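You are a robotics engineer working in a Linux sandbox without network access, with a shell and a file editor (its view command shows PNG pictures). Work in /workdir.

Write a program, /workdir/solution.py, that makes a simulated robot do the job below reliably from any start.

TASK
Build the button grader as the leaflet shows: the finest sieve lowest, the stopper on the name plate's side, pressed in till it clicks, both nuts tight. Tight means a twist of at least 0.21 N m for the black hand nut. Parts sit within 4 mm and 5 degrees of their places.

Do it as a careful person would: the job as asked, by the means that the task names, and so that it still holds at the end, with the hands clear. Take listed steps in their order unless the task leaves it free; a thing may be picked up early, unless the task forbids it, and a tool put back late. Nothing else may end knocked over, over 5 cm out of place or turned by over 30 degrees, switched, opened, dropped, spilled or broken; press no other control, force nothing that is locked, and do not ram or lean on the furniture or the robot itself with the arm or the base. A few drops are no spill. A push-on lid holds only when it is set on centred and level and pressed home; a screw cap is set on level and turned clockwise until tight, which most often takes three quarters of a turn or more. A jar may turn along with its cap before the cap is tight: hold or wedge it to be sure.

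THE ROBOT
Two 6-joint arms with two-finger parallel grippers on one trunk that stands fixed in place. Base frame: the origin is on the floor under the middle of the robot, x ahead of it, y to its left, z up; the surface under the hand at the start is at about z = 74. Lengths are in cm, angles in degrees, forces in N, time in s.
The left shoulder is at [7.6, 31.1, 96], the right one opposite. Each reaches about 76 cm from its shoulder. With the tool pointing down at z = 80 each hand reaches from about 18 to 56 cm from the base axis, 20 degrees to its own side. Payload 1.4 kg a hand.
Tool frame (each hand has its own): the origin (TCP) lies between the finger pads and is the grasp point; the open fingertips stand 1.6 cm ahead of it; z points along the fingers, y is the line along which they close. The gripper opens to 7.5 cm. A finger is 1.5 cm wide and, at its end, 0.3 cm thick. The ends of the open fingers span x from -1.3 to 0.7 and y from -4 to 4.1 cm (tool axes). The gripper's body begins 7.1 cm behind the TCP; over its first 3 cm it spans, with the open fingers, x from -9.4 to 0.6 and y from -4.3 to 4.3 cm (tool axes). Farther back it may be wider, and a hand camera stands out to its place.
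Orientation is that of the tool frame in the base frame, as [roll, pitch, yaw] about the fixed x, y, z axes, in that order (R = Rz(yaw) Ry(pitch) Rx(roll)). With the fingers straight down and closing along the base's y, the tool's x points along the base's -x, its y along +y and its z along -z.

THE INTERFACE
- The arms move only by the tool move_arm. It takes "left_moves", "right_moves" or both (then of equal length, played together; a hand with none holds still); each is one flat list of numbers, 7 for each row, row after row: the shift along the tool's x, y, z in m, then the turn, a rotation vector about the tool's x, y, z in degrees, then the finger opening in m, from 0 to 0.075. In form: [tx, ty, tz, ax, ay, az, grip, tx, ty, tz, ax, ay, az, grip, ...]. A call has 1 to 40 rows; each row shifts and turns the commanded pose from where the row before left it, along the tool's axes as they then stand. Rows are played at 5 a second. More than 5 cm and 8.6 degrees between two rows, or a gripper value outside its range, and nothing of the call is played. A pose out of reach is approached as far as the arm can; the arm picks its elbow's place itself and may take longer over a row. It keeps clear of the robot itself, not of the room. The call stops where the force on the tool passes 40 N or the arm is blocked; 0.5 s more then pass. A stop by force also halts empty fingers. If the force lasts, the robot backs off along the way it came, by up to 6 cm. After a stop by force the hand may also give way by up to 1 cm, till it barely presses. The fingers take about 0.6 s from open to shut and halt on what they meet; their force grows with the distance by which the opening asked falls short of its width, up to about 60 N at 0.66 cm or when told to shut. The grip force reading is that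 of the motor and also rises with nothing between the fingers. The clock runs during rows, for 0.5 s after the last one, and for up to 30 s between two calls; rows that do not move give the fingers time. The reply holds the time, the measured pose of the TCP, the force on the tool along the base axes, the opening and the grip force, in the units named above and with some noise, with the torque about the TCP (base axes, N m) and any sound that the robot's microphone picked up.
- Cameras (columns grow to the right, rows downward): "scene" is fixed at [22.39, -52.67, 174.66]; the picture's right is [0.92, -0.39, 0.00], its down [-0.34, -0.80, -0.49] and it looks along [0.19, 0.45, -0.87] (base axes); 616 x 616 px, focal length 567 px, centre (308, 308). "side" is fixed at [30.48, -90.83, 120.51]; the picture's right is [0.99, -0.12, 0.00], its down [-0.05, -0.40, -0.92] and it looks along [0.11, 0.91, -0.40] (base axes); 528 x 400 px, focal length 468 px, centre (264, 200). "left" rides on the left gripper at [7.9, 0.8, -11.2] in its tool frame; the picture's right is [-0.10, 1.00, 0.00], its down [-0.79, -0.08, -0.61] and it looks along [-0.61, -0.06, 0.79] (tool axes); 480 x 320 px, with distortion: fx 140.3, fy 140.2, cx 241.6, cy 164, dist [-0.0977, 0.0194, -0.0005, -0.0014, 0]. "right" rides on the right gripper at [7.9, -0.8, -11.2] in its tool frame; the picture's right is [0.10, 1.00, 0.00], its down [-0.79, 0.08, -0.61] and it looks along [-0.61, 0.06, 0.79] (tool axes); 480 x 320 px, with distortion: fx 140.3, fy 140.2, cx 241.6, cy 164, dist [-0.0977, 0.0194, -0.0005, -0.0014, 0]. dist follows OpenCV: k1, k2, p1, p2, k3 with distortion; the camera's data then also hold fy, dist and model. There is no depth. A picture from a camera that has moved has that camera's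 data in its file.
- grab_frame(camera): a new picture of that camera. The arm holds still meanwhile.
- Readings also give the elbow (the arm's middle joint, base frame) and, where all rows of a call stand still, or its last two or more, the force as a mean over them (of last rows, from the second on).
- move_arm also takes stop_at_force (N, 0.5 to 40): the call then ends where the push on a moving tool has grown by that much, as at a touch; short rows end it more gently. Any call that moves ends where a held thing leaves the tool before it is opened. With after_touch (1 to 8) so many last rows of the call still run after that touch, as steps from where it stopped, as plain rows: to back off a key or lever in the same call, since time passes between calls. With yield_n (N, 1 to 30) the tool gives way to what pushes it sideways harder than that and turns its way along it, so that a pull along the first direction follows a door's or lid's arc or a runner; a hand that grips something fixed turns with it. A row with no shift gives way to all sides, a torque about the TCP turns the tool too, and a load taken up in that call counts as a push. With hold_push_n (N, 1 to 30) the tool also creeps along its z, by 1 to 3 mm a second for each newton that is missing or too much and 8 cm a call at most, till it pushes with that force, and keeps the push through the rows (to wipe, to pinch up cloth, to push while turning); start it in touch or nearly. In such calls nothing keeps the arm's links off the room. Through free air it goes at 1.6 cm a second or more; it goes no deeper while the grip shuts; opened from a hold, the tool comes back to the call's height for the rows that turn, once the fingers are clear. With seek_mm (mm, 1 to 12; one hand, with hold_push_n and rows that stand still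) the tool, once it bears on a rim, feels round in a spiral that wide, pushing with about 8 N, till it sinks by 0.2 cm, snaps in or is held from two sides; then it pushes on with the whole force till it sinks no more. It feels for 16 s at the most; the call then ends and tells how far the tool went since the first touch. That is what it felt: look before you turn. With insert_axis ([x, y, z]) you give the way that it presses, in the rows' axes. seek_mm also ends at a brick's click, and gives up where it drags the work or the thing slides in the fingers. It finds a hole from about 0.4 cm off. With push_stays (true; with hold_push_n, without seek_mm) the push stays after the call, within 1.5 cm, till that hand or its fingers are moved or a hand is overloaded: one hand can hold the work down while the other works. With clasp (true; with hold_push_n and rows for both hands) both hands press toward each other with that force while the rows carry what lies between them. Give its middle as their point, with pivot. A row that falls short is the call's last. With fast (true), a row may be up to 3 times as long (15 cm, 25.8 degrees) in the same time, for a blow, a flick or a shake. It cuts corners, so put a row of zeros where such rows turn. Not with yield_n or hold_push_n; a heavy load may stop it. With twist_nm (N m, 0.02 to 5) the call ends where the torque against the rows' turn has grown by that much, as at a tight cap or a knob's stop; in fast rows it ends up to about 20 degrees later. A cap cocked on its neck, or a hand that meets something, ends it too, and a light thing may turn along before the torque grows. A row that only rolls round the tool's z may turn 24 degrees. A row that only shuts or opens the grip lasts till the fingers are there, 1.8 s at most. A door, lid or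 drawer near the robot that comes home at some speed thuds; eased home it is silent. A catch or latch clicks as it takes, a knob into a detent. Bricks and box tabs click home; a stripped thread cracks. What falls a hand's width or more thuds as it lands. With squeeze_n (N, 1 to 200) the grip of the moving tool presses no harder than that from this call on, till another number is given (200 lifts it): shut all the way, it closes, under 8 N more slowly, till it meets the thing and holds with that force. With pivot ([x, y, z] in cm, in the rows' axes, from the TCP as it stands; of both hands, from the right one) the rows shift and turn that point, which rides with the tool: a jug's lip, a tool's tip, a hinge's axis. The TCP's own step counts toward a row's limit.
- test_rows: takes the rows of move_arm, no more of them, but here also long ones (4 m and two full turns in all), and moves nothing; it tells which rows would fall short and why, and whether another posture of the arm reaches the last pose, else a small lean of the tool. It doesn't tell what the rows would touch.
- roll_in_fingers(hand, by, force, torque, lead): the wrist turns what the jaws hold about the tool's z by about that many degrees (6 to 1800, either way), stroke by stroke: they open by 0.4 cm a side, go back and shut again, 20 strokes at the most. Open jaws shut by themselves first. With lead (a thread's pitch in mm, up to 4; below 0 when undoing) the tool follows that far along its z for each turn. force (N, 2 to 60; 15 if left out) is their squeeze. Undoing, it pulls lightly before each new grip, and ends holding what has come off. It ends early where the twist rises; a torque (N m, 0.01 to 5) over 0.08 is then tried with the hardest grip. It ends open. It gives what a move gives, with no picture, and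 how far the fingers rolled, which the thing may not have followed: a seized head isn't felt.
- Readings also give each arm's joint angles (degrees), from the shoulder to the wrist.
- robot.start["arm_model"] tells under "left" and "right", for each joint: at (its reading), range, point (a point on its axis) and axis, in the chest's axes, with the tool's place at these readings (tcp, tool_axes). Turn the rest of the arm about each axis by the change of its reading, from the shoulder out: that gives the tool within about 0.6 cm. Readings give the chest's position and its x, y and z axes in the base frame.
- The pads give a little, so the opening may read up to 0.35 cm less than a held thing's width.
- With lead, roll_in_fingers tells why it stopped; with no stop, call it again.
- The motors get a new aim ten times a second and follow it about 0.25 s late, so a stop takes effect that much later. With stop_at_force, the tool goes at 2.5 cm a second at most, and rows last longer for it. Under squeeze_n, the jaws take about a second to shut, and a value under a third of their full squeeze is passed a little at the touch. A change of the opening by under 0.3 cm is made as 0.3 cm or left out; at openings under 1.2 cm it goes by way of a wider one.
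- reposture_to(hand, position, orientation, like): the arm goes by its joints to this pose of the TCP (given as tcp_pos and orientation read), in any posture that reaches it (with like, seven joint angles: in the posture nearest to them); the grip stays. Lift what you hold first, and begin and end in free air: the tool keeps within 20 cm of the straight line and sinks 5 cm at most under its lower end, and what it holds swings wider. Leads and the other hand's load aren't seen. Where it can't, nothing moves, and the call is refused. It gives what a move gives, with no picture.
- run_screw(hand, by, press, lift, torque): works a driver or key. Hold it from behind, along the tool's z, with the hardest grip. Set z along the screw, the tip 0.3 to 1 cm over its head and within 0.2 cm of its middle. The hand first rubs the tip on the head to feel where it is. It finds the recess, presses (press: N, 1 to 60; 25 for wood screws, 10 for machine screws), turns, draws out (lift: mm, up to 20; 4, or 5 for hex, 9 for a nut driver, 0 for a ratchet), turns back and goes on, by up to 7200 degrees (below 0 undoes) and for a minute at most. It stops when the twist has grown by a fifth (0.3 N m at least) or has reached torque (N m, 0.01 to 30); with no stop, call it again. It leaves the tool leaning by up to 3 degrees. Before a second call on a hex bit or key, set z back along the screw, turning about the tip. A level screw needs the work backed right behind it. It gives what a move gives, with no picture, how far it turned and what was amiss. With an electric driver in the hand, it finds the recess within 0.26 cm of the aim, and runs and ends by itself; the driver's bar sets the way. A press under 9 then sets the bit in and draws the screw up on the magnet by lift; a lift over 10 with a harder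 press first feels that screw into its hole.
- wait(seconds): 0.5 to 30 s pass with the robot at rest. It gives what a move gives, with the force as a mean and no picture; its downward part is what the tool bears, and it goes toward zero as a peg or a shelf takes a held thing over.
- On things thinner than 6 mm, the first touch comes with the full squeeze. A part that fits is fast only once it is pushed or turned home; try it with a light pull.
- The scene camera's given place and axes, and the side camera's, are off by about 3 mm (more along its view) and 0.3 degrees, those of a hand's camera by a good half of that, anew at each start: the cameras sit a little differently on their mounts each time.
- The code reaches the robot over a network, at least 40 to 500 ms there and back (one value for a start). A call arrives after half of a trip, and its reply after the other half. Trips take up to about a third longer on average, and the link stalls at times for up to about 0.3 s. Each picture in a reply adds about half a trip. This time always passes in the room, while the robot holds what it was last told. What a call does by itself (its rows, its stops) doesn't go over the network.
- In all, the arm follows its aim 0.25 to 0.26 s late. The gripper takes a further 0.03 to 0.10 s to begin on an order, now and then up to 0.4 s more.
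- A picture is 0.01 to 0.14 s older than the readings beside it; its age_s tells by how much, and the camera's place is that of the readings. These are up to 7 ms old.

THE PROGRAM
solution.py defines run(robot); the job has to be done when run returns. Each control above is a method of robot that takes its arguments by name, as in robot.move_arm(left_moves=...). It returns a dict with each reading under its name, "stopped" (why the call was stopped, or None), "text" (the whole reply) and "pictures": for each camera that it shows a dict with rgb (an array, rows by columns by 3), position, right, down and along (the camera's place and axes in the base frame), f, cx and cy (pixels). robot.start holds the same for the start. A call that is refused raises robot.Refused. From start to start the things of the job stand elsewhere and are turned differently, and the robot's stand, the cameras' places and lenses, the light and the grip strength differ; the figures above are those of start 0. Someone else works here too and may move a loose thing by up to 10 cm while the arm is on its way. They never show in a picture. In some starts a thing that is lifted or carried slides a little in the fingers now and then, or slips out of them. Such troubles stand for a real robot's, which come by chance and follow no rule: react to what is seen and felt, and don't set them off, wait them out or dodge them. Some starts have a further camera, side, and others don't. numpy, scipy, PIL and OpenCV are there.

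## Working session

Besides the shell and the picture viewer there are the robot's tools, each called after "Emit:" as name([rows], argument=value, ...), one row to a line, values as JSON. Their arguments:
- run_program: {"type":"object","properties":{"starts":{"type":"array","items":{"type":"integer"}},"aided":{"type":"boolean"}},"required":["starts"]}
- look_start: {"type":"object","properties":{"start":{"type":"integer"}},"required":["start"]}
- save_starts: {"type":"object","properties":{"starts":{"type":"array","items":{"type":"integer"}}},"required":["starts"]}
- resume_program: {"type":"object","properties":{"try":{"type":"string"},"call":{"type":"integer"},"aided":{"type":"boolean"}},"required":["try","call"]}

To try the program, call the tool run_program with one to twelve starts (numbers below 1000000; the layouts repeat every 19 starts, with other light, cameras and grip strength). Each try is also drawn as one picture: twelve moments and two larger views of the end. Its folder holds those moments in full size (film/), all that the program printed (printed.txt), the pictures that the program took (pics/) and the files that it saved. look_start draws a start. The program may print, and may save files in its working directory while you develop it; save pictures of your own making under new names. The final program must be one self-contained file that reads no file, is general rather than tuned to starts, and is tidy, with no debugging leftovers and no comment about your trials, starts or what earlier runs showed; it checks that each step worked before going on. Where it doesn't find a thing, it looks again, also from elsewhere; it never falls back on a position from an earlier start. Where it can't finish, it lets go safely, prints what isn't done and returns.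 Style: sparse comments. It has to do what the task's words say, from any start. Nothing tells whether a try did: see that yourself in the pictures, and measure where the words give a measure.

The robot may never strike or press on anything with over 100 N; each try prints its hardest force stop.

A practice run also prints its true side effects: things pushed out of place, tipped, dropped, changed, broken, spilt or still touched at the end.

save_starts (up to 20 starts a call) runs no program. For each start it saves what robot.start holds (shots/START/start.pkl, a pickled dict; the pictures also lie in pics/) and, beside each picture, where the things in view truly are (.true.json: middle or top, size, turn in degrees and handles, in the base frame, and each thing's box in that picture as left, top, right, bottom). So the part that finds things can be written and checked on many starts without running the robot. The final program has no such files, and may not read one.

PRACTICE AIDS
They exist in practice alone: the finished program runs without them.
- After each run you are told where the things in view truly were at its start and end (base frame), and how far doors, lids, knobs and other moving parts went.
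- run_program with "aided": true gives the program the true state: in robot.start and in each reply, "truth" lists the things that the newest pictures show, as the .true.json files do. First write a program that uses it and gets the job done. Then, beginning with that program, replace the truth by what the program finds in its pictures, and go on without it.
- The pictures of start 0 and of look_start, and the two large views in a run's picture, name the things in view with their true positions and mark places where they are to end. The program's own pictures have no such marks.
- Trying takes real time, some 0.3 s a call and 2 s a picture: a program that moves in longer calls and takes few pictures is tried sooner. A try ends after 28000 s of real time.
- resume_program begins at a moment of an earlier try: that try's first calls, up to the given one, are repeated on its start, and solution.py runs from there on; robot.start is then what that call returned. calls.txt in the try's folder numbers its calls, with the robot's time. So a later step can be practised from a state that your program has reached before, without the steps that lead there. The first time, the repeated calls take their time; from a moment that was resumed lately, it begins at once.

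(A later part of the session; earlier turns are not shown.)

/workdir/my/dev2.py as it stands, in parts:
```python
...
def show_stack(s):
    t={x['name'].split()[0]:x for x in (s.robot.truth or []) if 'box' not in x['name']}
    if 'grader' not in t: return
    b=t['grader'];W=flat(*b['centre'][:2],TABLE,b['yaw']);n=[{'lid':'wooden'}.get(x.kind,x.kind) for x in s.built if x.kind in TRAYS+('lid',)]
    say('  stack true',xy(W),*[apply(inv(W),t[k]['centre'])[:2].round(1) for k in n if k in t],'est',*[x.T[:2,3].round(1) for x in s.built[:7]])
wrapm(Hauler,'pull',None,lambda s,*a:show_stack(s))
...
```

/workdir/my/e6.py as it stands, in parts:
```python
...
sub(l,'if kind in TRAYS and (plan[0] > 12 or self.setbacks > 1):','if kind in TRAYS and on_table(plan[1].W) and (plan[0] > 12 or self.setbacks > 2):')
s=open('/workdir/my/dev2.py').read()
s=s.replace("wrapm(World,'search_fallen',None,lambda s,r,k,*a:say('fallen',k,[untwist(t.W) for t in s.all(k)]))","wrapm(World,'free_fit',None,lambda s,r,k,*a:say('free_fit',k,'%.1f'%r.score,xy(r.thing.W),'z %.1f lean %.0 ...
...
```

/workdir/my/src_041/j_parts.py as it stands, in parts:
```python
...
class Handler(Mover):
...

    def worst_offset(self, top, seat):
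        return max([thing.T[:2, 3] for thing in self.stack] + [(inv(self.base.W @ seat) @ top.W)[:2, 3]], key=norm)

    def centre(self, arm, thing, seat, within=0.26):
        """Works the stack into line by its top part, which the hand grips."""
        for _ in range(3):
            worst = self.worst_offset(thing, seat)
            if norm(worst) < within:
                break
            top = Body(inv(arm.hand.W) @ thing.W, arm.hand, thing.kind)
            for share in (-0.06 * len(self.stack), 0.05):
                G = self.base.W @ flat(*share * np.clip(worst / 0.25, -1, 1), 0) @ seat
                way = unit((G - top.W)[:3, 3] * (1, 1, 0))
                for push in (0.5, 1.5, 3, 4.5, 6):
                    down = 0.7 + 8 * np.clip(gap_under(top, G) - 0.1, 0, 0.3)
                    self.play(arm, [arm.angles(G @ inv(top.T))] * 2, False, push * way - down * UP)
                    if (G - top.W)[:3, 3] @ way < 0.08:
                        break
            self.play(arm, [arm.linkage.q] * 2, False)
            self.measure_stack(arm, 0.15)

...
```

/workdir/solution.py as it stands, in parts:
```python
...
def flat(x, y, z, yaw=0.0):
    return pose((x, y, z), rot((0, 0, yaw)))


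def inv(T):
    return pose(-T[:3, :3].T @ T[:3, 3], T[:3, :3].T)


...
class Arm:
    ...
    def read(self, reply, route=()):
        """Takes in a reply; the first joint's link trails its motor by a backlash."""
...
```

```bash
cd /workdir && cat my/ed.py && python3 - <<'EOF'
import re
p='/workdir/src/j_parts.py';s=open(p).read()
old='''    def worst_offset(self, top, seat):
        return max([thing.T[:2, 3] for thing in self.stack] + [(inv(self.base.W @ seat) @ top.W)[:2, 3]], key=norm)
'''
new='''    def middle(self):
        """The middle of the base; once both nuts are on, the point between them, which is seen from as near as the lid."""
        nuts = [thing.T[:2, 3] for thing in self.built if thing.kind == "nut"]
        return np.mean(nuts, 0) if len(nuts) == 2 else np.zeros(2)

    def worst_offset(self, top, seat):
        offsets = np.array([thing.T[:2, 3] for thing in self.stack] + [(inv(self.base.W @ seat) @ top.W)[:2, 3]])
        return max(offsets - self.middle(), key=norm)
'''
assert old in s;s=s.replace(old,new)
old='G = self.base.W @ flat(*share * np.clip(worst / 0.25, -1, 1), 0) @ seat'
new='G = self.base.W @ flat(*self.middle() + share * np.clip(worst / 0.25, -1, 1), 0) @ seat'
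assert old in s;s=s.replace(old,new)
open(p,'w').write(s)
p='/workdir/my/dev2.py';s=open(p).read()
s=s.replace("'est',*[x.T[:2,3].round(1) for x in s.built[:7]])","'est',*[(x.T[:2,3]-s.middle()).round(2) for x in s.built[:7]])")
open(p,'w').write(s)
p='/workdir/my/dev.py';s=open(p).read()
s=s.replace("'est',*[x.T[:2,3].round(1) for x in s.built[:7]])","'est',*[(x.T[:2,3]-s.middle()).round(2) for x in s.built[:7]])")
open(p,'w').write(s)
EOF
grep -n "middle()" my/dev*.py | cut -c1-80; ./mk.sh my/r1.py && python3 -c "import ast;ast.parse(open('solution.py').read())" && df -h /workdir | tail -1 && du -sh runs && cat my/t11.py; rm -rf my/src_045; cp -r src my/src_045
```

```text
def sub(f,a,b):
    s=open(f).read();assert s.count(a)==1,(f,a,s.count(a));open(f,'w').write(s.replace(a,b))
def cut(f,a,b,new):
    s=open(f).read();i=s.index(a);j=s.index(b,i) if b else len(s);open(f,'w').write(s[:i]+new+s[j:])
my/dev2.py:39:    say('  stack true',xy(W),*[apply(inv(W),t[k]['centre'])[:2].ro
/dev/vda        252G   19G   63G  23% /
17G	runs
import re,glob,sys,numpy as np
np.set_printoptions(precision=2,suppress=True,linewidth=200)
num=lambda s:np.array([float(x) for x in s.split()])
allD=[]
for f in sorted(sum([glob.glob('/workdir/runs/%s_*/log.txt'%r) for r in sys.argv[1:]],[])):
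    L=[l for l in open(f) if 'stack true' in l]
    if not L: continue
    a,b=L[-1].split('stack true')[1].split('est')
    t=[num(x) for x in re.findall(r'\[(.*?)\]',a)];e=[num(x) for x in re.findall(r'\[(.*?)\]',b)]
    if len(t)<8 or len(e)<7: continue
    yaw=np.radians(t[0][2]);R=np.array([[np.cos(yaw),-np.sin(yaw)],[np.sin(yaw),np.cos(yaw)]])
    k=[0,1,2,3,4,6];T=np.array(t[1:])[k];E=np.array(e)[k];D=(E-T)@R.T;allD.append(D)
    print(f.split('/')[-2],'max true %.2f est %.2f'%(np.linalg.norm(T,axis=1).max(),np.linalg.norm(E,axis=1).max()),'dx',D[:,0],'dy',D[:,1])
allD=np.array(allD);print(allD.mean(0).T,allD.std(0).T)
```

Emit:
run_program(starts=[38,39,40,41,42,43,44,45,46,47,48,49], aided=true)

```text
start 38: the program ran to its end; ended at 1410 s after 644 calls; force stops 0; side effects: none; picture: runs/045_start38/film.png
truly, at the start (base frame, cm): grader base middle [49.3, 14.6, 86.4], turned -84.0 degrees; white catch pan middle [64.0, 55.2, 75.5], turned 103.0 degrees; red sieve middle [60.8, -7.1, 75.5], turned 95.0 degrees; yellow sieve middle [45.7, 37.6, 75.5], turned -83.0 degrees; green sieve middle [72.7, -22.5, 75.5], turned 113.0 degrees; blue sieve middle [47.2, 53.6, 75.5], turned -122.0 degrees; black sieve middle [44.1, -6.2, 75.5], turned -91.0 degrees; wooden lid middle [60.6, 34.4, 75.5], turned -94.0 degrees; cross bar middle [29.7, 25.6, 74.6], turned 91.0 degrees; rubber buffer middle [38.4, -40.3, 74.5], turned -65.0 degrees; rubber buffer middle [30.8, -2.6, 74.5], turned 49.0 degrees; orange stopper middle [33.0, -22.9, 75.1], turned -157.0 degrees; black hand nut middle [33.2, -12.1, 74.8], turned -123.0 degrees; black hand nut middle [48.9, -21.3, 74.8], turned -140.0 degrees
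truly, at the end (base frame, cm): grader base middle [43.6, 1.5, 86.4], turned -92.0 degrees; white catch pan middle [43.7, 1.6, 78.8], turned -2.0 degrees; red sieve middle [43.7, 1.6, 81.3], turned 178.0 degrees; yellow sieve middle [43.7, 1.6, 83.8], turned 178.0 degrees; green sieve middle [43.7, 1.6, 86.3], turned 178.0 degrees; blue sieve middle [43.6, 1.5, 88.8], turned 88.0 degrees; black sieve middle [43.5, 1.5, 91.3], turned -92.0 degrees; wooden lid middle [43.5, 1.5, 93.8], turned -92.0 degrees; cross bar middle [43.5, 1.5, 96.1], turned 88.0 degrees; rubber buffer middle [43.2, -7.7, 97.2], turned 32.0 degrees; rubber buffer middle [43.9, 10.7, 97.2], turned 28.0 degrees; orange stopper middle [40.5, 1.6, 93.9], turned -179.0 degrees; black hand nut middle [44.0, 10.7, 98.5], turned -140.0 degrees; black hand nut middle [43.3, -7.7, 98.5], turned -104.0 degrees
Setback: the black is not where it was
DONE

start 39: the program ran to its end; ended at 1390 s after 672 calls; force stops 0; side effects: none; picture: runs/045_start39/film.png
truly, at the start (base frame, cm): grader base middle [45.1, 9.4, 86.4], turned 177.0 degrees; white catch pan middle [54.7, 48.4, 75.5], turned -120.0 degrees; red sieve middle [50.5, -8.3, 75.5], turned 109.0 degrees; yellow sieve middle [31.0, 32.3, 75.5], turned 70.0 degrees; green sieve middle [36.2, -28.8, 75.5], turned 170.0 degrees; blue sieve middle [35.6, 56.3, 75.5], turned 83.0 degrees; black sieve middle [27.1, -13.8, 75.5], turned 165.0 degrees; wooden lid middle [49.1, 26.3, 75.5], turned -66.0 degrees; cross bar middle [23.2, 7.0, 74.6], turned 112.0 degrees; rubber buffer middle [32.0, -39.1, 74.5], turned 179.0 degrees; rubber buffer middle [49.9, -23.9, 74.5], turned 158.0 degrees; orange stopper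 middle [37.6, -7.7, 75.1], turned 22.0 degrees; black hand nut middle [20.9, -26.5, 74.8], turned 179.0 degrees; black hand nut middle [22.1, -32.1, 74.8], turned 153.0 degrees
truly, at the end (base frame, cm): grader base middle [34.8, 2.9, 86.4], turned -156.0 degrees; white catch pan middle [34.8, 2.9, 78.8], turned -156.0 degrees; red sieve middle [34.9, 3.0, 81.3], turned -156.0 degrees; yellow sieve middle [34.9, 3.0, 83.8], turned 114.0 degrees; green sieve middle [35.0, 2.9, 86.3], turned -156.0 degrees; blue sieve middle [34.9, 3.0, 88.8], turned 24.0 degrees; black sieve middle [34.8, 3.0, 91.3], turned -66.0 degrees; wooden lid middle [34.8, 3.1, 93.8], turned -156.0 degrees; cross bar middle [34.7, 3.0, 96.1], turned 24.0 degrees; rubber buffer middle [43.1, 6.7, 97.2], turned -88.0 degrees; rubber buffer middle [26.3, -0.8, 97.2], turned 168.0 degrees; orange stopper middle [33.5, 5.8, 93.9], turned 25.0 degrees; black hand nut middle [43.2, 6.6, 98.5], turned -134.0 degrees; black hand nut middle [26.4, -0.8, 98.5], turned -160.0 degrees
Setback: the blue is not where it was
DONE

start 40: the program ran to its end; ended at 1455 s after 681 calls; force stops 0; side effects: none; picture: runs/045_start40/film.png
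truly, at the start (base frame, cm): grader base middle [43.4, 12.6, 86.4], turned -172.0 degrees; white catch pan middle [47.8, 63.7, 75.5], turned -179.0 degrees; red sieve middle [47.4, -4.4, 75.5], turned -98.0 degrees; yellow sieve middle [34.2, 33.6, 75.5], turned 0.0 degrees; green sieve middle [41.1, -29.1, 75.5], turned -178.0 degrees; blue sieve middle [30.8, 53.0, 75.5], turned 104.0 degrees; black sieve middle [28.5, -5.4, 75.5], turned -74.0 degrees; wooden lid middle [49.7, 38.9, 75.5], turned 78.0 degrees; cross bar middle [26.7, 15.5, 74.6], turned -86.0 degrees; rubber buffer middle [61.7, -10.5, 74.5], turned -121.0 degrees; rubber buffer middle [39.6, -18.0, 74.5], turned -171.0 degrees; orange stopper middle [18.1, -2.2, 75.1], turned 82.0 degrees; black hand nut middle [21.1, 15.4, 74.8], turned -172.0 degrees; black hand nut middle [24.0, -17.8, 74.8], turned 116.0 degrees
truly, at the end (base frame, cm): grader base middle [34.7, 3.4, 86.4], turned -146.0 degrees; white catch pan middle [34.7, 3.4, 78.8], turned -146.0 degrees; red sieve middle [34.8, 3.4, 81.3], turned -56.0 degrees; yellow sieve middle [34.8, 3.5, 83.8], turned 34.0 degrees; green sieve middle [34.8, 3.5, 86.3], turned -146.0 degrees; blue sieve middle [34.7, 3.5, 88.8], turned 124.0 degrees; black sieve middle [34.7, 3.5, 91.3], turned 34.0 degrees; wooden lid middle [34.8, 3.5, 93.8], turned -146.0 degrees; cross bar middle [34.7, 3.4, 96.1], turned -146.0 degrees; rubber buffer middle [42.2, 8.5, 97.2], turned -110.0 degrees; rubber buffer middle [27.0, -1.9, 97.2], turned -146.0 degrees; orange stopper middle [33.1, 6.0, 93.9], turned 94.0 degrees; black hand nut middle [42.2, 8.6, 98.5], turned 125.0 degrees; black hand nut middle [27.1, -1.8, 98.5], turned 158.0 degrees
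DONE

start 41: the program ran to its end; ended at 1398 s after 617 calls; force stops 0; side effects: none; picture: runs/045_start41/film.png
truly, at the start (base frame, cm): grader base middle [45.7, 6.4, 86.4], turned -90.0 degrees; white catch pan middle [59.8, 42.5, 75.5], turned -62.0 degrees; red sieve middle [59.4, -15.9, 75.5], turned 171.0 degrees; yellow sieve middle [34.6, 30.9, 75.5], turned -76.0 degrees; green sieve middle [56.6, -39.0, 75.5], turned -39.0 degrees; blue sieve middle [34.0, 47.2, 75.5], turned 167.0 degrees; black sieve middle [37.3, -16.2, 75.5], turned -11.0 degrees; wooden lid middle [59.8, 26.1, 75.5], turned -84.0 degrees; cross bar middle [30.2, 10.8, 74.6], turned -63.0 degrees; rubber buffer middle [40.6, -27.4, 74.5], turned -148.0 degrees; rubber buffer middle [32.6, -33.6, 74.5], turned 17.0 degrees; orange stopper middle [39.9, -47.0, 75.1], turned -104.0 degrees; black hand nut middle [27.3, -29.6, 74.8], turned -136.0 degrees; black hand nut middle [35.1, -28.1, 74.8], turned 30.0 degrees
truly, at the end (base frame, cm): grader base middle [41.3, 5.9, 86.4], turned -113.0 degrees; white catch pan middle [41.3, 5.9, 78.8], turned 157.0 degrees; red sieve middle [41.4, 5.9, 81.3], turned 157.0 degrees; yellow sieve middle [41.4, 5.8, 83.8], turned 157.0 degrees; green sieve middle [41.3, 5.8, 86.3], turned 67.0 degrees; blue sieve middle [41.2, 5.8, 88.8], turned 67.0 degrees; black sieve middle [41.2, 5.8, 91.3], turned -23.0 degrees; wooden lid middle [41.2, 5.9, 93.8], turned -113.0 degrees; cross bar middle [41.2, 5.9, 96.1], turned -113.0 degrees; rubber buffer middle [37.6, -2.5, 97.2], turned -90.0 degrees; rubber buffer middle [44.9, 14.4, 97.2], turned 129.0 degrees; orange stopper middle [38.4, 7.1, 93.9],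 turned -28.0 degrees; black hand nut middle [45.0, 14.4, 98.5], turned -56.0 degrees; black hand nut middle [37.7, -2.5, 98.5], turned 89.0 degrees
Setback: the black is not where it was
DONE

start 42: the program ran to its end; ended at 1552 s after 732 calls; force stops 0; side effects: none; picture: runs/045_start42/film.png
truly, at the start (base frame, cm): grader base middle [58.4, -0.9, 86.4], turned -100.0 degrees; white catch pan middle [68.5, 40.5, 75.5], turned -123.0 degrees; red sieve middle [66.3, -22.6, 75.5], turned 92.0 degrees; yellow sieve middle [44.1, 23.2, 75.5], turned -88.0 degrees; green sieve middle [64.8, -45.3, 75.5], turned 11.0 degrees; blue sieve middle [43.2, 38.4, 75.5], turned -107.0 degrees; black sieve middle [47.0, -21.0, 75.5], turned -90.0 degrees; wooden lid middle [63.7, 21.3, 75.5], turned -155.0 degrees; cross bar middle [40.3, 1.8, 74.6], turned -67.0 degrees; rubber buffer middle [39.7, -29.9, 74.5], turned 104.0 degrees; rubber buffer middle [45.3, -12.0, 74.5], turned 99.0 degrees; orange stopper middle [42.2, -41.5, 75.1], turned -173.0 degrees; black hand nut middle [45.5, -32.0, 74.8], turned -115.0 degrees; black hand nut middle [35.0, -13.4, 74.8], turned -110.0 degrees
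truly, at the end (base frame, cm): grader base middle [45.0, -1.5, 86.4], turned -76.0 degrees; white catch pan middle [45.1, -1.4, 78.8], turned -76.0 degrees; red sieve middle [45.1, -1.3, 81.3], turned -166.0 degrees; yellow sieve middle [45.0, -1.3, 83.8], turned -75.0 degrees; green sieve middle [45.0, -1.4, 86.3], turned 105.0 degrees; blue sieve middle [44.9, -1.5, 88.8], turned -75.0 degrees; black sieve middle [44.9, -1.5, 91.3], turned 15.0 degrees; wooden lid middle [44.9, -1.5, 93.8], turned -75.0 degrees; cross bar middle [44.9, -1.6, 96.1], turned -76.0 degrees; rubber buffer middle [42.7, 7.4, 97.2], turned -179.0 degrees; rubber buffer middle [47.2, -10.4, 97.2], turned 147.0 degrees; orange stopper middle [42.0, -2.2, 93.9], turned -138.0 degrees; black hand nut middle [42.7, 7.4, 98.5], turned -61.0 degrees; black hand nut middle [47.3, -10.4, 98.5], turned -92.0 degrees
DONE

start 43: the program ran to its end; ended at 1809 s after 790 calls; force stops 0; side effects: none; picture: runs/045_start43/film.png
truly, at the start (base frame, cm): grader base middle [53.3, 16.7, 86.4], turned -91.0 degrees; white catch pan middle [76.0, 49.1, 75.5], turned -130.0 degrees; red sieve middle [62.6, -5.5, 75.5], turned -106.0 degrees; yellow sieve middle [39.1, 39.1, 75.5], turned -96.0 degrees; green sieve middle [47.2, -30.4, 75.5], turned -161.0 degrees; blue sieve middle [38.5, 56.5, 75.5], turned 172.0 degrees; black sieve middle [36.1, -12.6, 75.5], turned -1.0 degrees; wooden lid middle [60.1, 39.3, 75.5], turned -85.0 degrees; cross bar middle [35.5, 18.2, 74.6], turned -81.0 degrees; rubber buffer middle [30.8, -23.2, 74.5], turned -87.0 degrees; rubber buffer middle [38.4, -0.6, 74.5], turned -131.0 degrees; orange stopper middle [50.7, -1.0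, 75.1], turned -151.0 degrees; black hand nut middle [72.9, -25.2, 74.8], turned 9.0 degrees; black hand nut middle [51.5, -15.6, 74.8], turned -37.0 degrees
truly, at the end (base frame, cm): grader base middle [43.0, 7.6, 86.4], turned -122.0 degrees; white catch pan middle [43.0, 7.6, 78.8], turned 148.0 degrees; red sieve middle [43.0, 7.5, 81.3], turned -32.0 degrees; yellow sieve middle [42.9, 7.5, 83.8], turned 148.0 degrees; green sieve middle [42.8, 7.5, 86.3], turned -122.0 degrees; blue sieve middle [42.7, 7.5, 88.8], turned 58.0 degrees; black sieve middle [42.7, 7.5, 91.3], turned 58.0 degrees; wooden lid middle [42.7, 7.6, 93.8], turned -122.0 degrees; cross bar middle [43.0, 7.7, 96.1], turned -122.0 degrees; rubber buffer middle [47.8, 15.4, 97.2], turned -1.0 degrees; rubber buffer middle [38.0, -0.2, 97.2], turned -106.0 degrees; orange stopper middle [40.2, 9.2, 93.9], turned -112.0 degrees; black hand nut middle [47.9, 15.3, 98.5], turned 78.0 degrees; black hand nut middle [38.1, -0.2, 98.5], turned 7.0 degrees
Setback: a move was stopped: stopped in row 9 (left hand): the held thing left the tool; the commanded pose is now the measured one
Setback: the buffer is not where it was
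DONE

start 44: the program ran to its end; ended at 1491 s after 750 calls; force stops 0; side effects: none; picture: runs/045_start44/film.png
truly, at the start (base frame, cm): grader base middle [60.4, 9.6, 86.4], turned 39.0 degrees; white catch pan middle [57.1, 53.2, 75.5], turned 156.0 degrees; red sieve middle [64.6, -16.1, 75.5], turned -109.0 degrees; yellow sieve middle [42.1, 33.9, 75.5], turned -82.0 degrees; green sieve middle [53.9, -37.1, 75.5], turned 13.0 degrees; blue sieve middle [40.3, 51.3, 75.5], turned -67.0 degrees; black sieve middle [46.8, -10.7, 75.5], turned -88.0 degrees; wooden lid middle [68.7, 36.5, 75.5], turned -161.0 degrees; cross bar middle [44.3, 11.4, 74.6], turned -90.0 degrees; rubber buffer middle [48.3, -22.4, 74.5], turned 13.0 degrees; rubber buffer middle [41.7, -41.8, 74.5], turned 48.0 degrees; orange stopper middle [36.8, 7.8, 75.1], turned -19.0 degrees; black hand nut middle [38.7, -30.5, 74.8], turned -170.0 degrees; black hand nut middle [37.8, -21.7, 74.8], turned 4.0 degrees
truly, at the end (base frame, cm): 
Setback: a move was stopped: stopped in row 9 (left hand): the held thing left the tool; the commanded pose is now the measured one
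Setback: the black is not where it was
Setback: the stopper is not where it was
Setback: the stopper would not go in
Setback: a move was stopped: stopped in row 3 (left hand): the arm was blocked; the commanded pose is now the measured one
Setback: a move was stopped: stopped in row 1 (right hand): the arm was blocked (hand on something outside); the commanded pose is now the measured one
Setback: a move was stopped: stopped in row 3 (right hand): the arm was blocked (hand on something outside); the commanded pose is now the measured one
Setback: a move was stopped: stopped in row 3 (left hand): the arm was blocked (hand on something outside); the commanded pose is now the measured one
rouble: a move was stopped: stopped in row 3 (left hand): the arm was blocked (hand on something outside); the commanded pose is now the measured one

Stopped: a move was stopped: stopped in row 3 (left hand): the arm was blocked (hand on something outside); the commanded pose is now the measured one
Not done: fitting stopper, bar, buffer, buffer, nut, nut

start 45: the program ran to its end; ended at 1407 s after 690 calls; force stops 0; side effects: none; picture: runs/045_start45/film.png
truly, at the start (base frame, cm): grader base middle [53.4, 6.1, 86.4], turned -95.0 degrees; white catch pan middle [74.3, 44.9, 75.5], turned -162.0 degrees; red sieve middle [45.9, -27.4, 75.5], turned -113.0 degrees; yellow sieve middle [42.8, 28.0, 75.5], turned -88.0 degrees; green sieve middle [71.6, -32.3, 75.5], turned 110.0 degrees; blue sieve middle [45.1, 47.7, 75.5], turned -3.0 degrees; black sieve middle [35.7, -8.0, 75.5], turned -30.0 degrees; wooden lid middle [58.7, 31.8, 75.5], turned -92.0 degrees; cross bar middle [31.7, 22.8, 74.6], turned -97.0 degrees; rubber buffer middle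 [43.4, -45.6, 74.5], turned 180.0 degrees; rubber buffer middle [64.2, -18.0, 74.5], turned 89.0 degrees; orange stopper middle [38.5, 13.2, 75.1], turned -122.0 degrees; black hand nut middle [33.4, 5.9, 74.8], turned 8.0 degrees; black hand nut middle [57.3, -32.1, 74.8], turned 16.0 degrees
truly, at the end (base frame, cm): grader base middle [41.7, -0.5, 86.4], turned -103.0 degrees; white catch pan middle [41.7, -0.4, 78.8], turned 167.0 degrees; red sieve middle [41.8, -0.4, 81.3], turned -13.0 degrees; yellow sieve middle [41.8, -0.4, 83.8], turned 167.0 degrees; green sieve middle [41.7, -0.4, 86.3], turned 167.0 degrees; blue sieve middle [41.6, -0.4, 88.8], turned -103.0 degrees; black sieve middle [41.6, -0.4, 91.3], turned -103.0 degrees; wooden lid middle [41.5, -0.5, 93.8], turned -103.0 degrees; cross bar middle [41.6, -0.5, 96.1], turned -103.0 degrees; rubber buffer middle [39.6, -9.5, 97.2], turned -93.0 degrees; rubber buffer middle [43.6, 8.4, 97.2], turned 129.0 degrees; orange stopper middle [38.6, 0.2, 93.9], turned 176.0 degrees; black hand nut middle [43.7, 8.5, 98.5], turned 28.0 degrees; black hand nut middle [39.6, -9.5, 98.5], turned 57.0 degrees
DONE

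start 46: the program ran to its end; ended at 1444 s after 694 calls; force stops 0; side effects: none; picture: runs/045_start46/film.png
truly, at the start (base frame, cm): grader base middle [39.1, 19.6, 86.4], turned -95.0 degrees; white catch pan middle [53.8, 61.2, 75.5], turned -126.0 degrees; red sieve middle [50.0, -2.2, 75.5], turned -116.0 degrees; yellow sieve middle [30.0, 41.3, 75.5], turned -70.0 degrees; green sieve middle [34.5, -30.9, 75.5], turned 25.0 degrees; blue sieve middle [35.0, 70.5, 75.5], turned -81.0 degrees; black sieve middle [30.6, -3.8, 75.5], turned -45.0 degrees; wooden lid middle [47.3, 39.8, 75.5], turned -92.0 degrees; cross bar middle [51.7, 20.5, 74.6], turned 99.0 degrees; rubber buffer middle [19.3, -0.1, 74.5], turned -107.0 degrees; rubber buffer middle [23.5, -29.5, 74.5], turned 131.0 degrees; orange stopper middle [23.4, -19.8, 75.1], turned -101.0 degrees; black hand nut middle [50.2, -14.8, 74.8], turned 136.0 degrees; black hand nut middle [45.9, -21.4, 74.8], turned -126.0 degrees
truly, at the end (base frame, cm): grader base middle [36.1, 13.0, 86.4], turned -103.0 degrees; white catch pan middle [36.0, 13.0, 78.8], turned 78.0 degrees; red sieve middle [36.1, 13.1, 81.3], turned -102.0 degrees; yellow sieve middle [36.1, 13.0, 83.8], turned 167.0 degrees; green sieve middle [36.1, 13.0, 86.3], turned 167.0 degrees; blue sieve middle [36.0, 12.9, 88.8], turned 77.0 degrees; black sieve middle [36.0, 13.0, 91.3], turned -103.0 degrees; wooden lid middle [35.9, 13.1, 93.8], turned -103.0 degrees; cross bar middle [36.0, 13.0, 96.1], turned 77.0 degrees; rubber buffer middle [34.0, 4.0, 97.2], turned 13.0 degrees; rubber buffer middle [38.0, 22.0, 97.2], turned 130.0 degrees; orange stopper middle [33.0, 13.8, 93.9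], turned -34.0 degrees; black hand nut middle [38.1, 22.0, 98.5], turned -145.0 degrees; black hand nut middle [34.1, 4.0, 98.5], turned -56.0 degrees
DONE

start 47: the program ran to its end; ended at 1523 s after 689 calls; force stops 0; side effects: none; picture: runs/045_start47/film.png
truly, at the start (base frame, cm): grader base middle [44.2, 13.7, 86.4], turned -83.0 degrees; white catch pan middle [60.6, 53.7, 75.5], turned -43.0 degrees; red sieve middle [47.1, -7.4, 75.5], turned -89.0 degrees; yellow sieve middle [31.9, 34.6, 75.5], turned -105.0 degrees; green sieve middle [55.6, -24.9, 75.5], turned -144.0 degrees; blue sieve middle [28.1, 54.1, 75.5], turned -54.0 degrees; black sieve middle [33.0, -6.8, 75.5], turned -85.0 degrees; wooden lid middle [48.9, 35.6, 75.5], turned -100.0 degrees; cross bar middle [25.4, 17.3, 74.6], turned 136.0 degrees; rubber buffer middle [32.7, 6.0, 74.5], turned 12.0 degrees; rubber buffer middle [20.9, -15.0, 74.5], turned -85.0 degrees; orange stopper middle [21.8, 1.4, 75.1], turned 156.0 degrees; black hand nut middle [56.2, -2.8, 74.8], turned -99.0 degrees; black hand nut middle [42.8, -36.1, 74.8], turned 149.0 degrees; leaflet middle [72.1, 12.7, 87.3], turned -82.0 degrees
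truly, at the end (base frame, cm): grader base middle [44.3, 13.8, 86.4], turned -83.0 degrees; white catch pan middle [44.2, 13.7, 78.8], turned -173.0 degrees; red sieve middle [44.2, 13.8, 81.3], turned -173.0 degrees; yellow sieve middle [44.3, 13.8, 83.8], turned -173.0 degrees; green sieve middle [44.2, 13.7, 86.3], turned -83.0 degrees; blue sieve middle [44.2, 13.8, 88.8], turned -173.0 degrees; black sieve middle [44.2, 13.8, 91.3], turned -83.0 degrees; wooden lid middle [44.3, 13.8, 93.8], turned -83.0 degrees; cross bar middle [44.2, 13.6, 96.1], turned -83.0 degrees; rubber buffer middle [45.3, 4.7, 97.2], turned -1.0 degrees; rubber buffer middle [43.2, 23.0, 97.2], turned 34.0 degrees; orange stopper middle [41.3, 13.4, 93.9], turned -138.0 degrees; black hand nut middle [45.3, 4.6, 98.5], turned -71.0 degrees; black hand nut middle [43.2, 22.9, 98.5], turned -100.0 degrees
Setback: the black is not where it was
Setback: a move was stopped: stopped in row 6 (left hand): the held thing left the tool; the commanded pose is now the measured one
Setback: the buffer is not where it was
DONE

start 48: the program ran to its end; ended at 1735 s after 776 calls; force stops 0; side effects: none; picture: runs/045_start48/film.png
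truly, at the start (base frame, cm): grader base middle [59.9, 7.9, 86.4], turned -95.0 degrees; white catch pan middle [66.6, 46.5, 75.5], turned 137.0 degrees; red sieve middle [58.9, -13.9, 75.5], turned 165.0 degrees; yellow sieve middle [38.6, 31.5, 75.5], turned 84.0 degrees; green sieve middle [57.5, -31.5, 75.5], turned -78.0 degrees; blue sieve middle [43.7, 47.8, 75.5], turned -77.0 degrees; black sieve middle [36.6, -15.0, 75.5], turned -114.0 degrees; wooden lid middle [60.4, 28.9, 75.5], turned 12.0 degrees; cross bar middle [34.0, 10.7, 74.6], turned -118.0 degrees; rubber buffer middle [41.6, -46.7, 74.5], turned 77.0 degrees; rubber buffer middle [30.9, -39.7, 74.5], turned -143.0 degrees; orange stopper middle [46.7, 9.5, 75.1], turned -133.0 degrees; black hand nut middle [46.4, -42.4, 74.8], turned -90.0 degrees; black hand nut middle [36.5, -27.0, 74.8], turned -95.0 degrees
truly, at the end (base frame, cm): grader base middle [42.5, -0.6, 86.4], turned -105.0 degrees; white catch pan middle [42.5, -0.6, 78.8], turned -15.0 degrees; red sieve middle [42.5, -0.6, 81.3], turned 164.0 degrees; yellow sieve middle [42.5, -0.5, 83.8], turned -15.0 degrees; green sieve middle [42.5, -0.5, 86.3], turned -105.0 degrees; blue sieve middle [42.4, -0.6, 88.8], turned -105.0 degrees; black sieve middle [42.3, -0.6, 91.3], turned -105.0 degrees; wooden lid middle [42.3, -0.7, 93.8], turned -105.0 degrees; cross bar middle [42.4, -0.6, 96.1], turned -105.0 degrees; rubber buffer middle [40.0, -9.5, 97.2], turned 161.0 degrees; rubber buffer middle [44.9, 8.2, 97.2], turned -123.0 degrees; orange stopper middle [39.4, 0.1, 93.9], turned -138.0 degrees; black hand nut middle [44.9, 8.2, 98.5], turned -33.0 degrees; black hand nut middle [40.1, -9.5, 98.5], turned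 -50.0 degrees
Setback: a move was stopped: stopped in row 6 (left hand): the held thing left the tool; the commanded pose is now the measured one
Setback: the nut is not where it was
DONE

start 49: the program ran to its end; ended at 1572 s after 748 calls; force stops 0; side effects: none; picture: runs/045_start49/film.png
truly, at the start (base frame, cm): grader base middle [53.5, 10.1, 86.4], turned 179.0 degrees; white catch pan middle [63.5, 48.3, 75.5], turned -68.0 degrees; red sieve middle [63.7, -6.2, 75.5], turned 73.0 degrees; yellow sieve middle [34.2, 28.5, 75.5], turned -95.0 degrees; green sieve middle [53.1, -28.2, 75.5], turned -90.0 degrees; blue sieve middle [46.6, 48.5, 75.5], turned -103.0 degrees; black sieve middle [39.0, -13.0, 75.5], turned 11.0 degrees; wooden lid middle [61.9, 27.0, 75.5], turned -94.0 degrees; cross bar middle [36.6, 9.2, 74.6], turned 85.0 degrees; rubber buffer middle [42.6, -24.2, 74.5], turned -83.0 degrees; rubber buffer middle [61.0, -42.5, 74.5], turned 83.0 degrees; orange stopper middle [43.1, -35.4, 75.1], turned -125.0 degrees; black hand nut middle [28.2, -1.6, 74.8], turned 113.0 degrees; black hand nut middle [52.7, -2.2, 74.8], turned 53.0 degrees
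truly, at the end (base frame, cm): grader base middle [43.7, 4.0, 86.4], turned -114.0 degrees; white catch pan middle [43.6, 4.1, 78.8], turned -24.0 degrees; red sieve middle [43.7, 4.1, 81.3], turned 156.0 degrees; yellow sieve middle [43.8, 4.1, 83.8], turned -24.0 degrees; green sieve middle [43.8, 4.1, 86.3], turned -24.0 degrees; blue sieve middle [43.9, 4.2, 88.8], turned -24.0 degrees; black sieve middle [43.8, 4.1, 91.3], turned 66.0 degrees; wooden lid middle [43.8, 4.1, 93.8], turned -114.0 degrees; cross bar middle [43.7, 4.0, 96.1], turned 65.0 degrees; rubber buffer middle [39.8, -4.4, 97.2], turned -28.0 degrees; rubber buffer middle [47.4, 12.4, 97.2], turned 149.0 degrees; orange stopper middle [41.1, 5.3, 93.9], turned -59.0 degrees; black hand nut middle [47.5, 12.4, 98.5], turned 166.0 degrees; black hand nut middle [39.9, -4.3, 98.5], turned 105.0 degrees
DONE
```

```bash
cd /workdir && cat my/lg.py && grep -n "==\|TROUBLE\|STOPPED\|TEXT" runs/045_start44/log.txt | cut -c1-220 | tail -50
```

```text
import sys,re,glob
# lg.py run [exclude-regex] [from-call] [to-call]
f=sorted(glob.glob('/workdir/runs/%s*/log.txt'%sys.argv[1]))[0]
ex=sys.argv[2] if len(sys.argv)>2 else '^$';a=int(sys.argv[3]) if len(sys.argv)>3 else 0;b=int(sys.argv[4]) if len(sys.argv)>4 else 1e9
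n=0
for l in open(f):
    m=re.match(r' *\d+ #(\d+)',l)
    if m: n=int(m[1]);l=l[l.index('#'):]
    if re.search(ex,l) or not a<=n<=b or re.match(r'\s+[~^]+$',l): continue
    l=re.sub(r' +',' ',l.rstrip());l=l.replace('[ ','[').replace(' ]',']');l=re.sub(r'(?<!\d)0\.(?=\d)','.',l);l=re.sub(r'-?(?<!\d)0\.(?!\d)','0',l);l=re.sub(r'(\d)\.(?!\d)',r'\1',l)
    print(l[:200])
430:1293 #704 == stopper
431:1295 #705 TEXT stops so far: 2
433:1297 #707 TEXT stops so far: 2
434:1297 #708 TEXT stops so far: 2
435:1298 #709 TEXT stops so far: 2
436:1299 #710 TEXT stops so far: 2
437:1299 #711 TEXT stops so far: 2
438:1300 #712 TEXT stops so far: 2
440:1301 #713 TEXT stops so far: 2
441:1301 #714 TEXT stops so far: 2
442:1302 #715 TEXT stops so far: 2
443:1303 #716 TEXT stops so far: 2
444:1304 #717 TEXT stops so far: 2
445:1305 #718 TEXT stops so far: 2
446:1306 #719 TEXT stops so far: 2
447:1307 #720 TEXT stops so far: 2
448:1308 #721 STOPPED stopped in row 3 (right hand): the arm was blocked (hand on something outside); the commanded pose is now the measured one
449:1308 #721 TEXT stops so far: 3
450:1308 #721 TEXT stopped in row 3 (right hand): the arm was blocked (hand on something outside); the commanded pose is now the measured one
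451:1308 #721 TROUBLE a move was stopped: stopped in row 3 (right hand): the arm was blocked (hand on something outside); the commanded pose is now the measured one
454:1309 #722 TEXT stops so far: 3
455:1313 #724 TEXT stops so far: 3
456:1314 #725 TEXT stops so far: 3
457:1314 #726 TEXT stops so far: 3
459:1314 #726 == stopper
460:1319 #727 TEXT stops so far: 3
462:1320 #729 TEXT stops so far: 3
463:1321 #730 TEXT stops so far: 3
464:1322 #731 TEXT stops so far: 3
465:1323 #732 TEXT stops so far: 3
466:1324 #733 TEXT stops so far: 3
467:1324 #734 TEXT stops so far: 3
469:1325 #735 TEXT stops so far: 3
470:1326 #736 TEXT stops so far: 3
471:1327 #737 TEXT stops so far: 3
472:1328 #738 TEXT stops so far: 3
473:1329 #739 TEXT stops so far: 3
474:1330 #740 TEXT stops so far: 3
475:1331 #741 TEXT stops so far: 3
476:1332 #742 TEXT stops so far: 3
477:1333 #743 TEXT stops so far: 3
478:1334 #744 TEXT stops so far: 3
479:1335 #745 STOPPED stopped in row 3 (left hand): the arm was blocked (hand on something outside); the commanded pose is now the measured one
480:1335 #745 TEXT stops so far: 4
481:1335 #745 TEXT stopped in row 3 (left hand): the arm was blocked (hand on something outside); the commanded pose is now the measured one
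482:1335 #745 TROUBLE a move was stopped: stopped in row 3 (left hand): the arm was blocked (hand on something outside); the commanded pose is now the measured one
509:1336 #746 TEXT stops so far: 4
510:1341 #748 TEXT stops so far: 4
511:1341 #749 TEXT stops so far: 4
512:1341 #750 TEXT stops so far: 4
```

```bash
cd /workdir && python3 my/t11.py 045; for s in 43 48; do sed -n '/STATE step13/,$p' runs/045_start$s/log.txt | cut -c1-260; done
```

```text
045_start38 max true 0.14 est 0.15 dx [-0.16 -0.05 -0.05 -0.05 -0.07 -0.01] dy [-0.01  0.04  0.03 -0.01  0.   -0.01]
045_start39 max true 0.22 est 0.20 dx [ 0.09  0.04  0.07 -0.03  0.11 -0.06] dy [ 0.05 -0.06 -0.1   0.06 -0.13 -0.08]
045_start40 max true 0.14 est 0.22 dx [0.08 0.01 0.04 0.06 0.04 0.01] dy [0.02 0.11 0.11 0.1  0.   0.08]
045_start41 max true 0.14 est 0.20 dx [ 0.03 -0.02 -0.03  0.03  0.07  0.07] dy [-0.12 -0.05 -0.04 -0.08 -0.14 -0.15]
045_start42 max true 0.22 est 0.20 dx [-0.01  0.03  0.03 -0.01 -0.02 -0.04] dy [ 0.01 -0.03 -0.05 -0.02  0.03  0.06]
045_start43 max true 0.36 est 0.21 dx [0.01 0.02 0.04 0.12 0.09 0.19] dy [-0.04  0.15 -0.01  0.01 -0.04  0.01]
045_start45 max true 0.20 est 0.19 dx [0.01 0.05 0.01 0.07 0.06 0.13] dy [-0.07  0.02  0.03 -0.02 -0.08 -0.04]
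045_start46 max true 0.22 est 0.13 dx [0.09 0.01 0.03 0.02 0.12 0.08] dy [-0.   -0.04  0.03 -0.01  0.03 -0.05]
045_start47 max true 0.14 est 0.08 dx [ 0.08  0.09 -0.01  0.08  0.03  0.04] dy [0.1  0.   0.06 0.11 0.05 0.  ]
045_start48 max true 0.22 est 0.15 dx [ 0.06  0.04  0.   -0.02 -0.01  0.08] dy [ 0.06  0.06  0.   -0.01  0.04  0.01]
045_start49 max true 0.32 est 0.23 dx [ 0.02  0.04 -0.01  0.   -0.01  0.05] dy [-0.11 -0.07  0.03  0.01 -0.13 -0.02]
[[ 0.03  0.02  0.01  0.02  0.04  0.05]
 [-0.01  0.01  0.01  0.01 -0.03 -0.02]] [[0.07 0.03 0.03 0.05 0.06 0.07]
 [0.07 0.07 0.06 0.05 0.07 0.06]]
1534 #783 STATE step13
1534 #783 == end
1537 #786   stack true [  43.     7.6 -122. ] [0. 0.] [0.1 0.1] [ 0.1 -0. ] [ 0.2 -0.1] [ 0.2 -0.2] [ 9.2 -0. ] [ 0.2 -0.3] est [ 0.04 -0.03] [0.01 0.03] [0.09 0.02] [ 0.15 -0.02] [ 0.19 -0.1 ] [ 0.14 -0.07] [0.11 0.  ]
1541 #789   stack true [  43.     7.6 -122. ] [0. 0.] [0.1 0.1] [ 0.1 -0. ] [ 0.2 -0.1] [ 0.2 -0.2] [ 9.2 -0. ] [ 0.2 -0.3] est [0.03 0.03] [-0.04  0.04] [0.09 0.04] [0.13 0.  ] [ 0.19 -0.1 ] [ 0.13 -0.16] [ 0.09 -0.14]
1543 #790 DONE
1526 #767 STATE step13
1526 #767 == end
1529 #770   stack true [  42.5   -0.6 -105. ] [0. 0.] [0. 0.] [-0.1 -0. ] [-0.1 -0. ] [ 0.  -0.1] [ 9.2 -0. ] [ 0.1 -0.2] est [-0.06 -0.06] [-0.04 -0.01] [-0.07 -0.01] [-0.1  -0.04] [-0.02 -0.08] [ 0.01 -0.01] [0.11 0.05]
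1534 #774   stack true [  42.5   -0.6 -105. ] [0. 0.] [0. 0.] [-0.1 -0. ] [-0.1 -0. ] [ 0.  -0.1] [ 9.2 -0. ] [ 0.1 -0.2] est [-0.07  0.04] [-0.07  0.02] [-0.1 -0. ] [-0.08 -0.02] [-0.04 -0.12] [ 0.01 -0.14] [ 0.07 -0.13]
1537 #776 DONE
```

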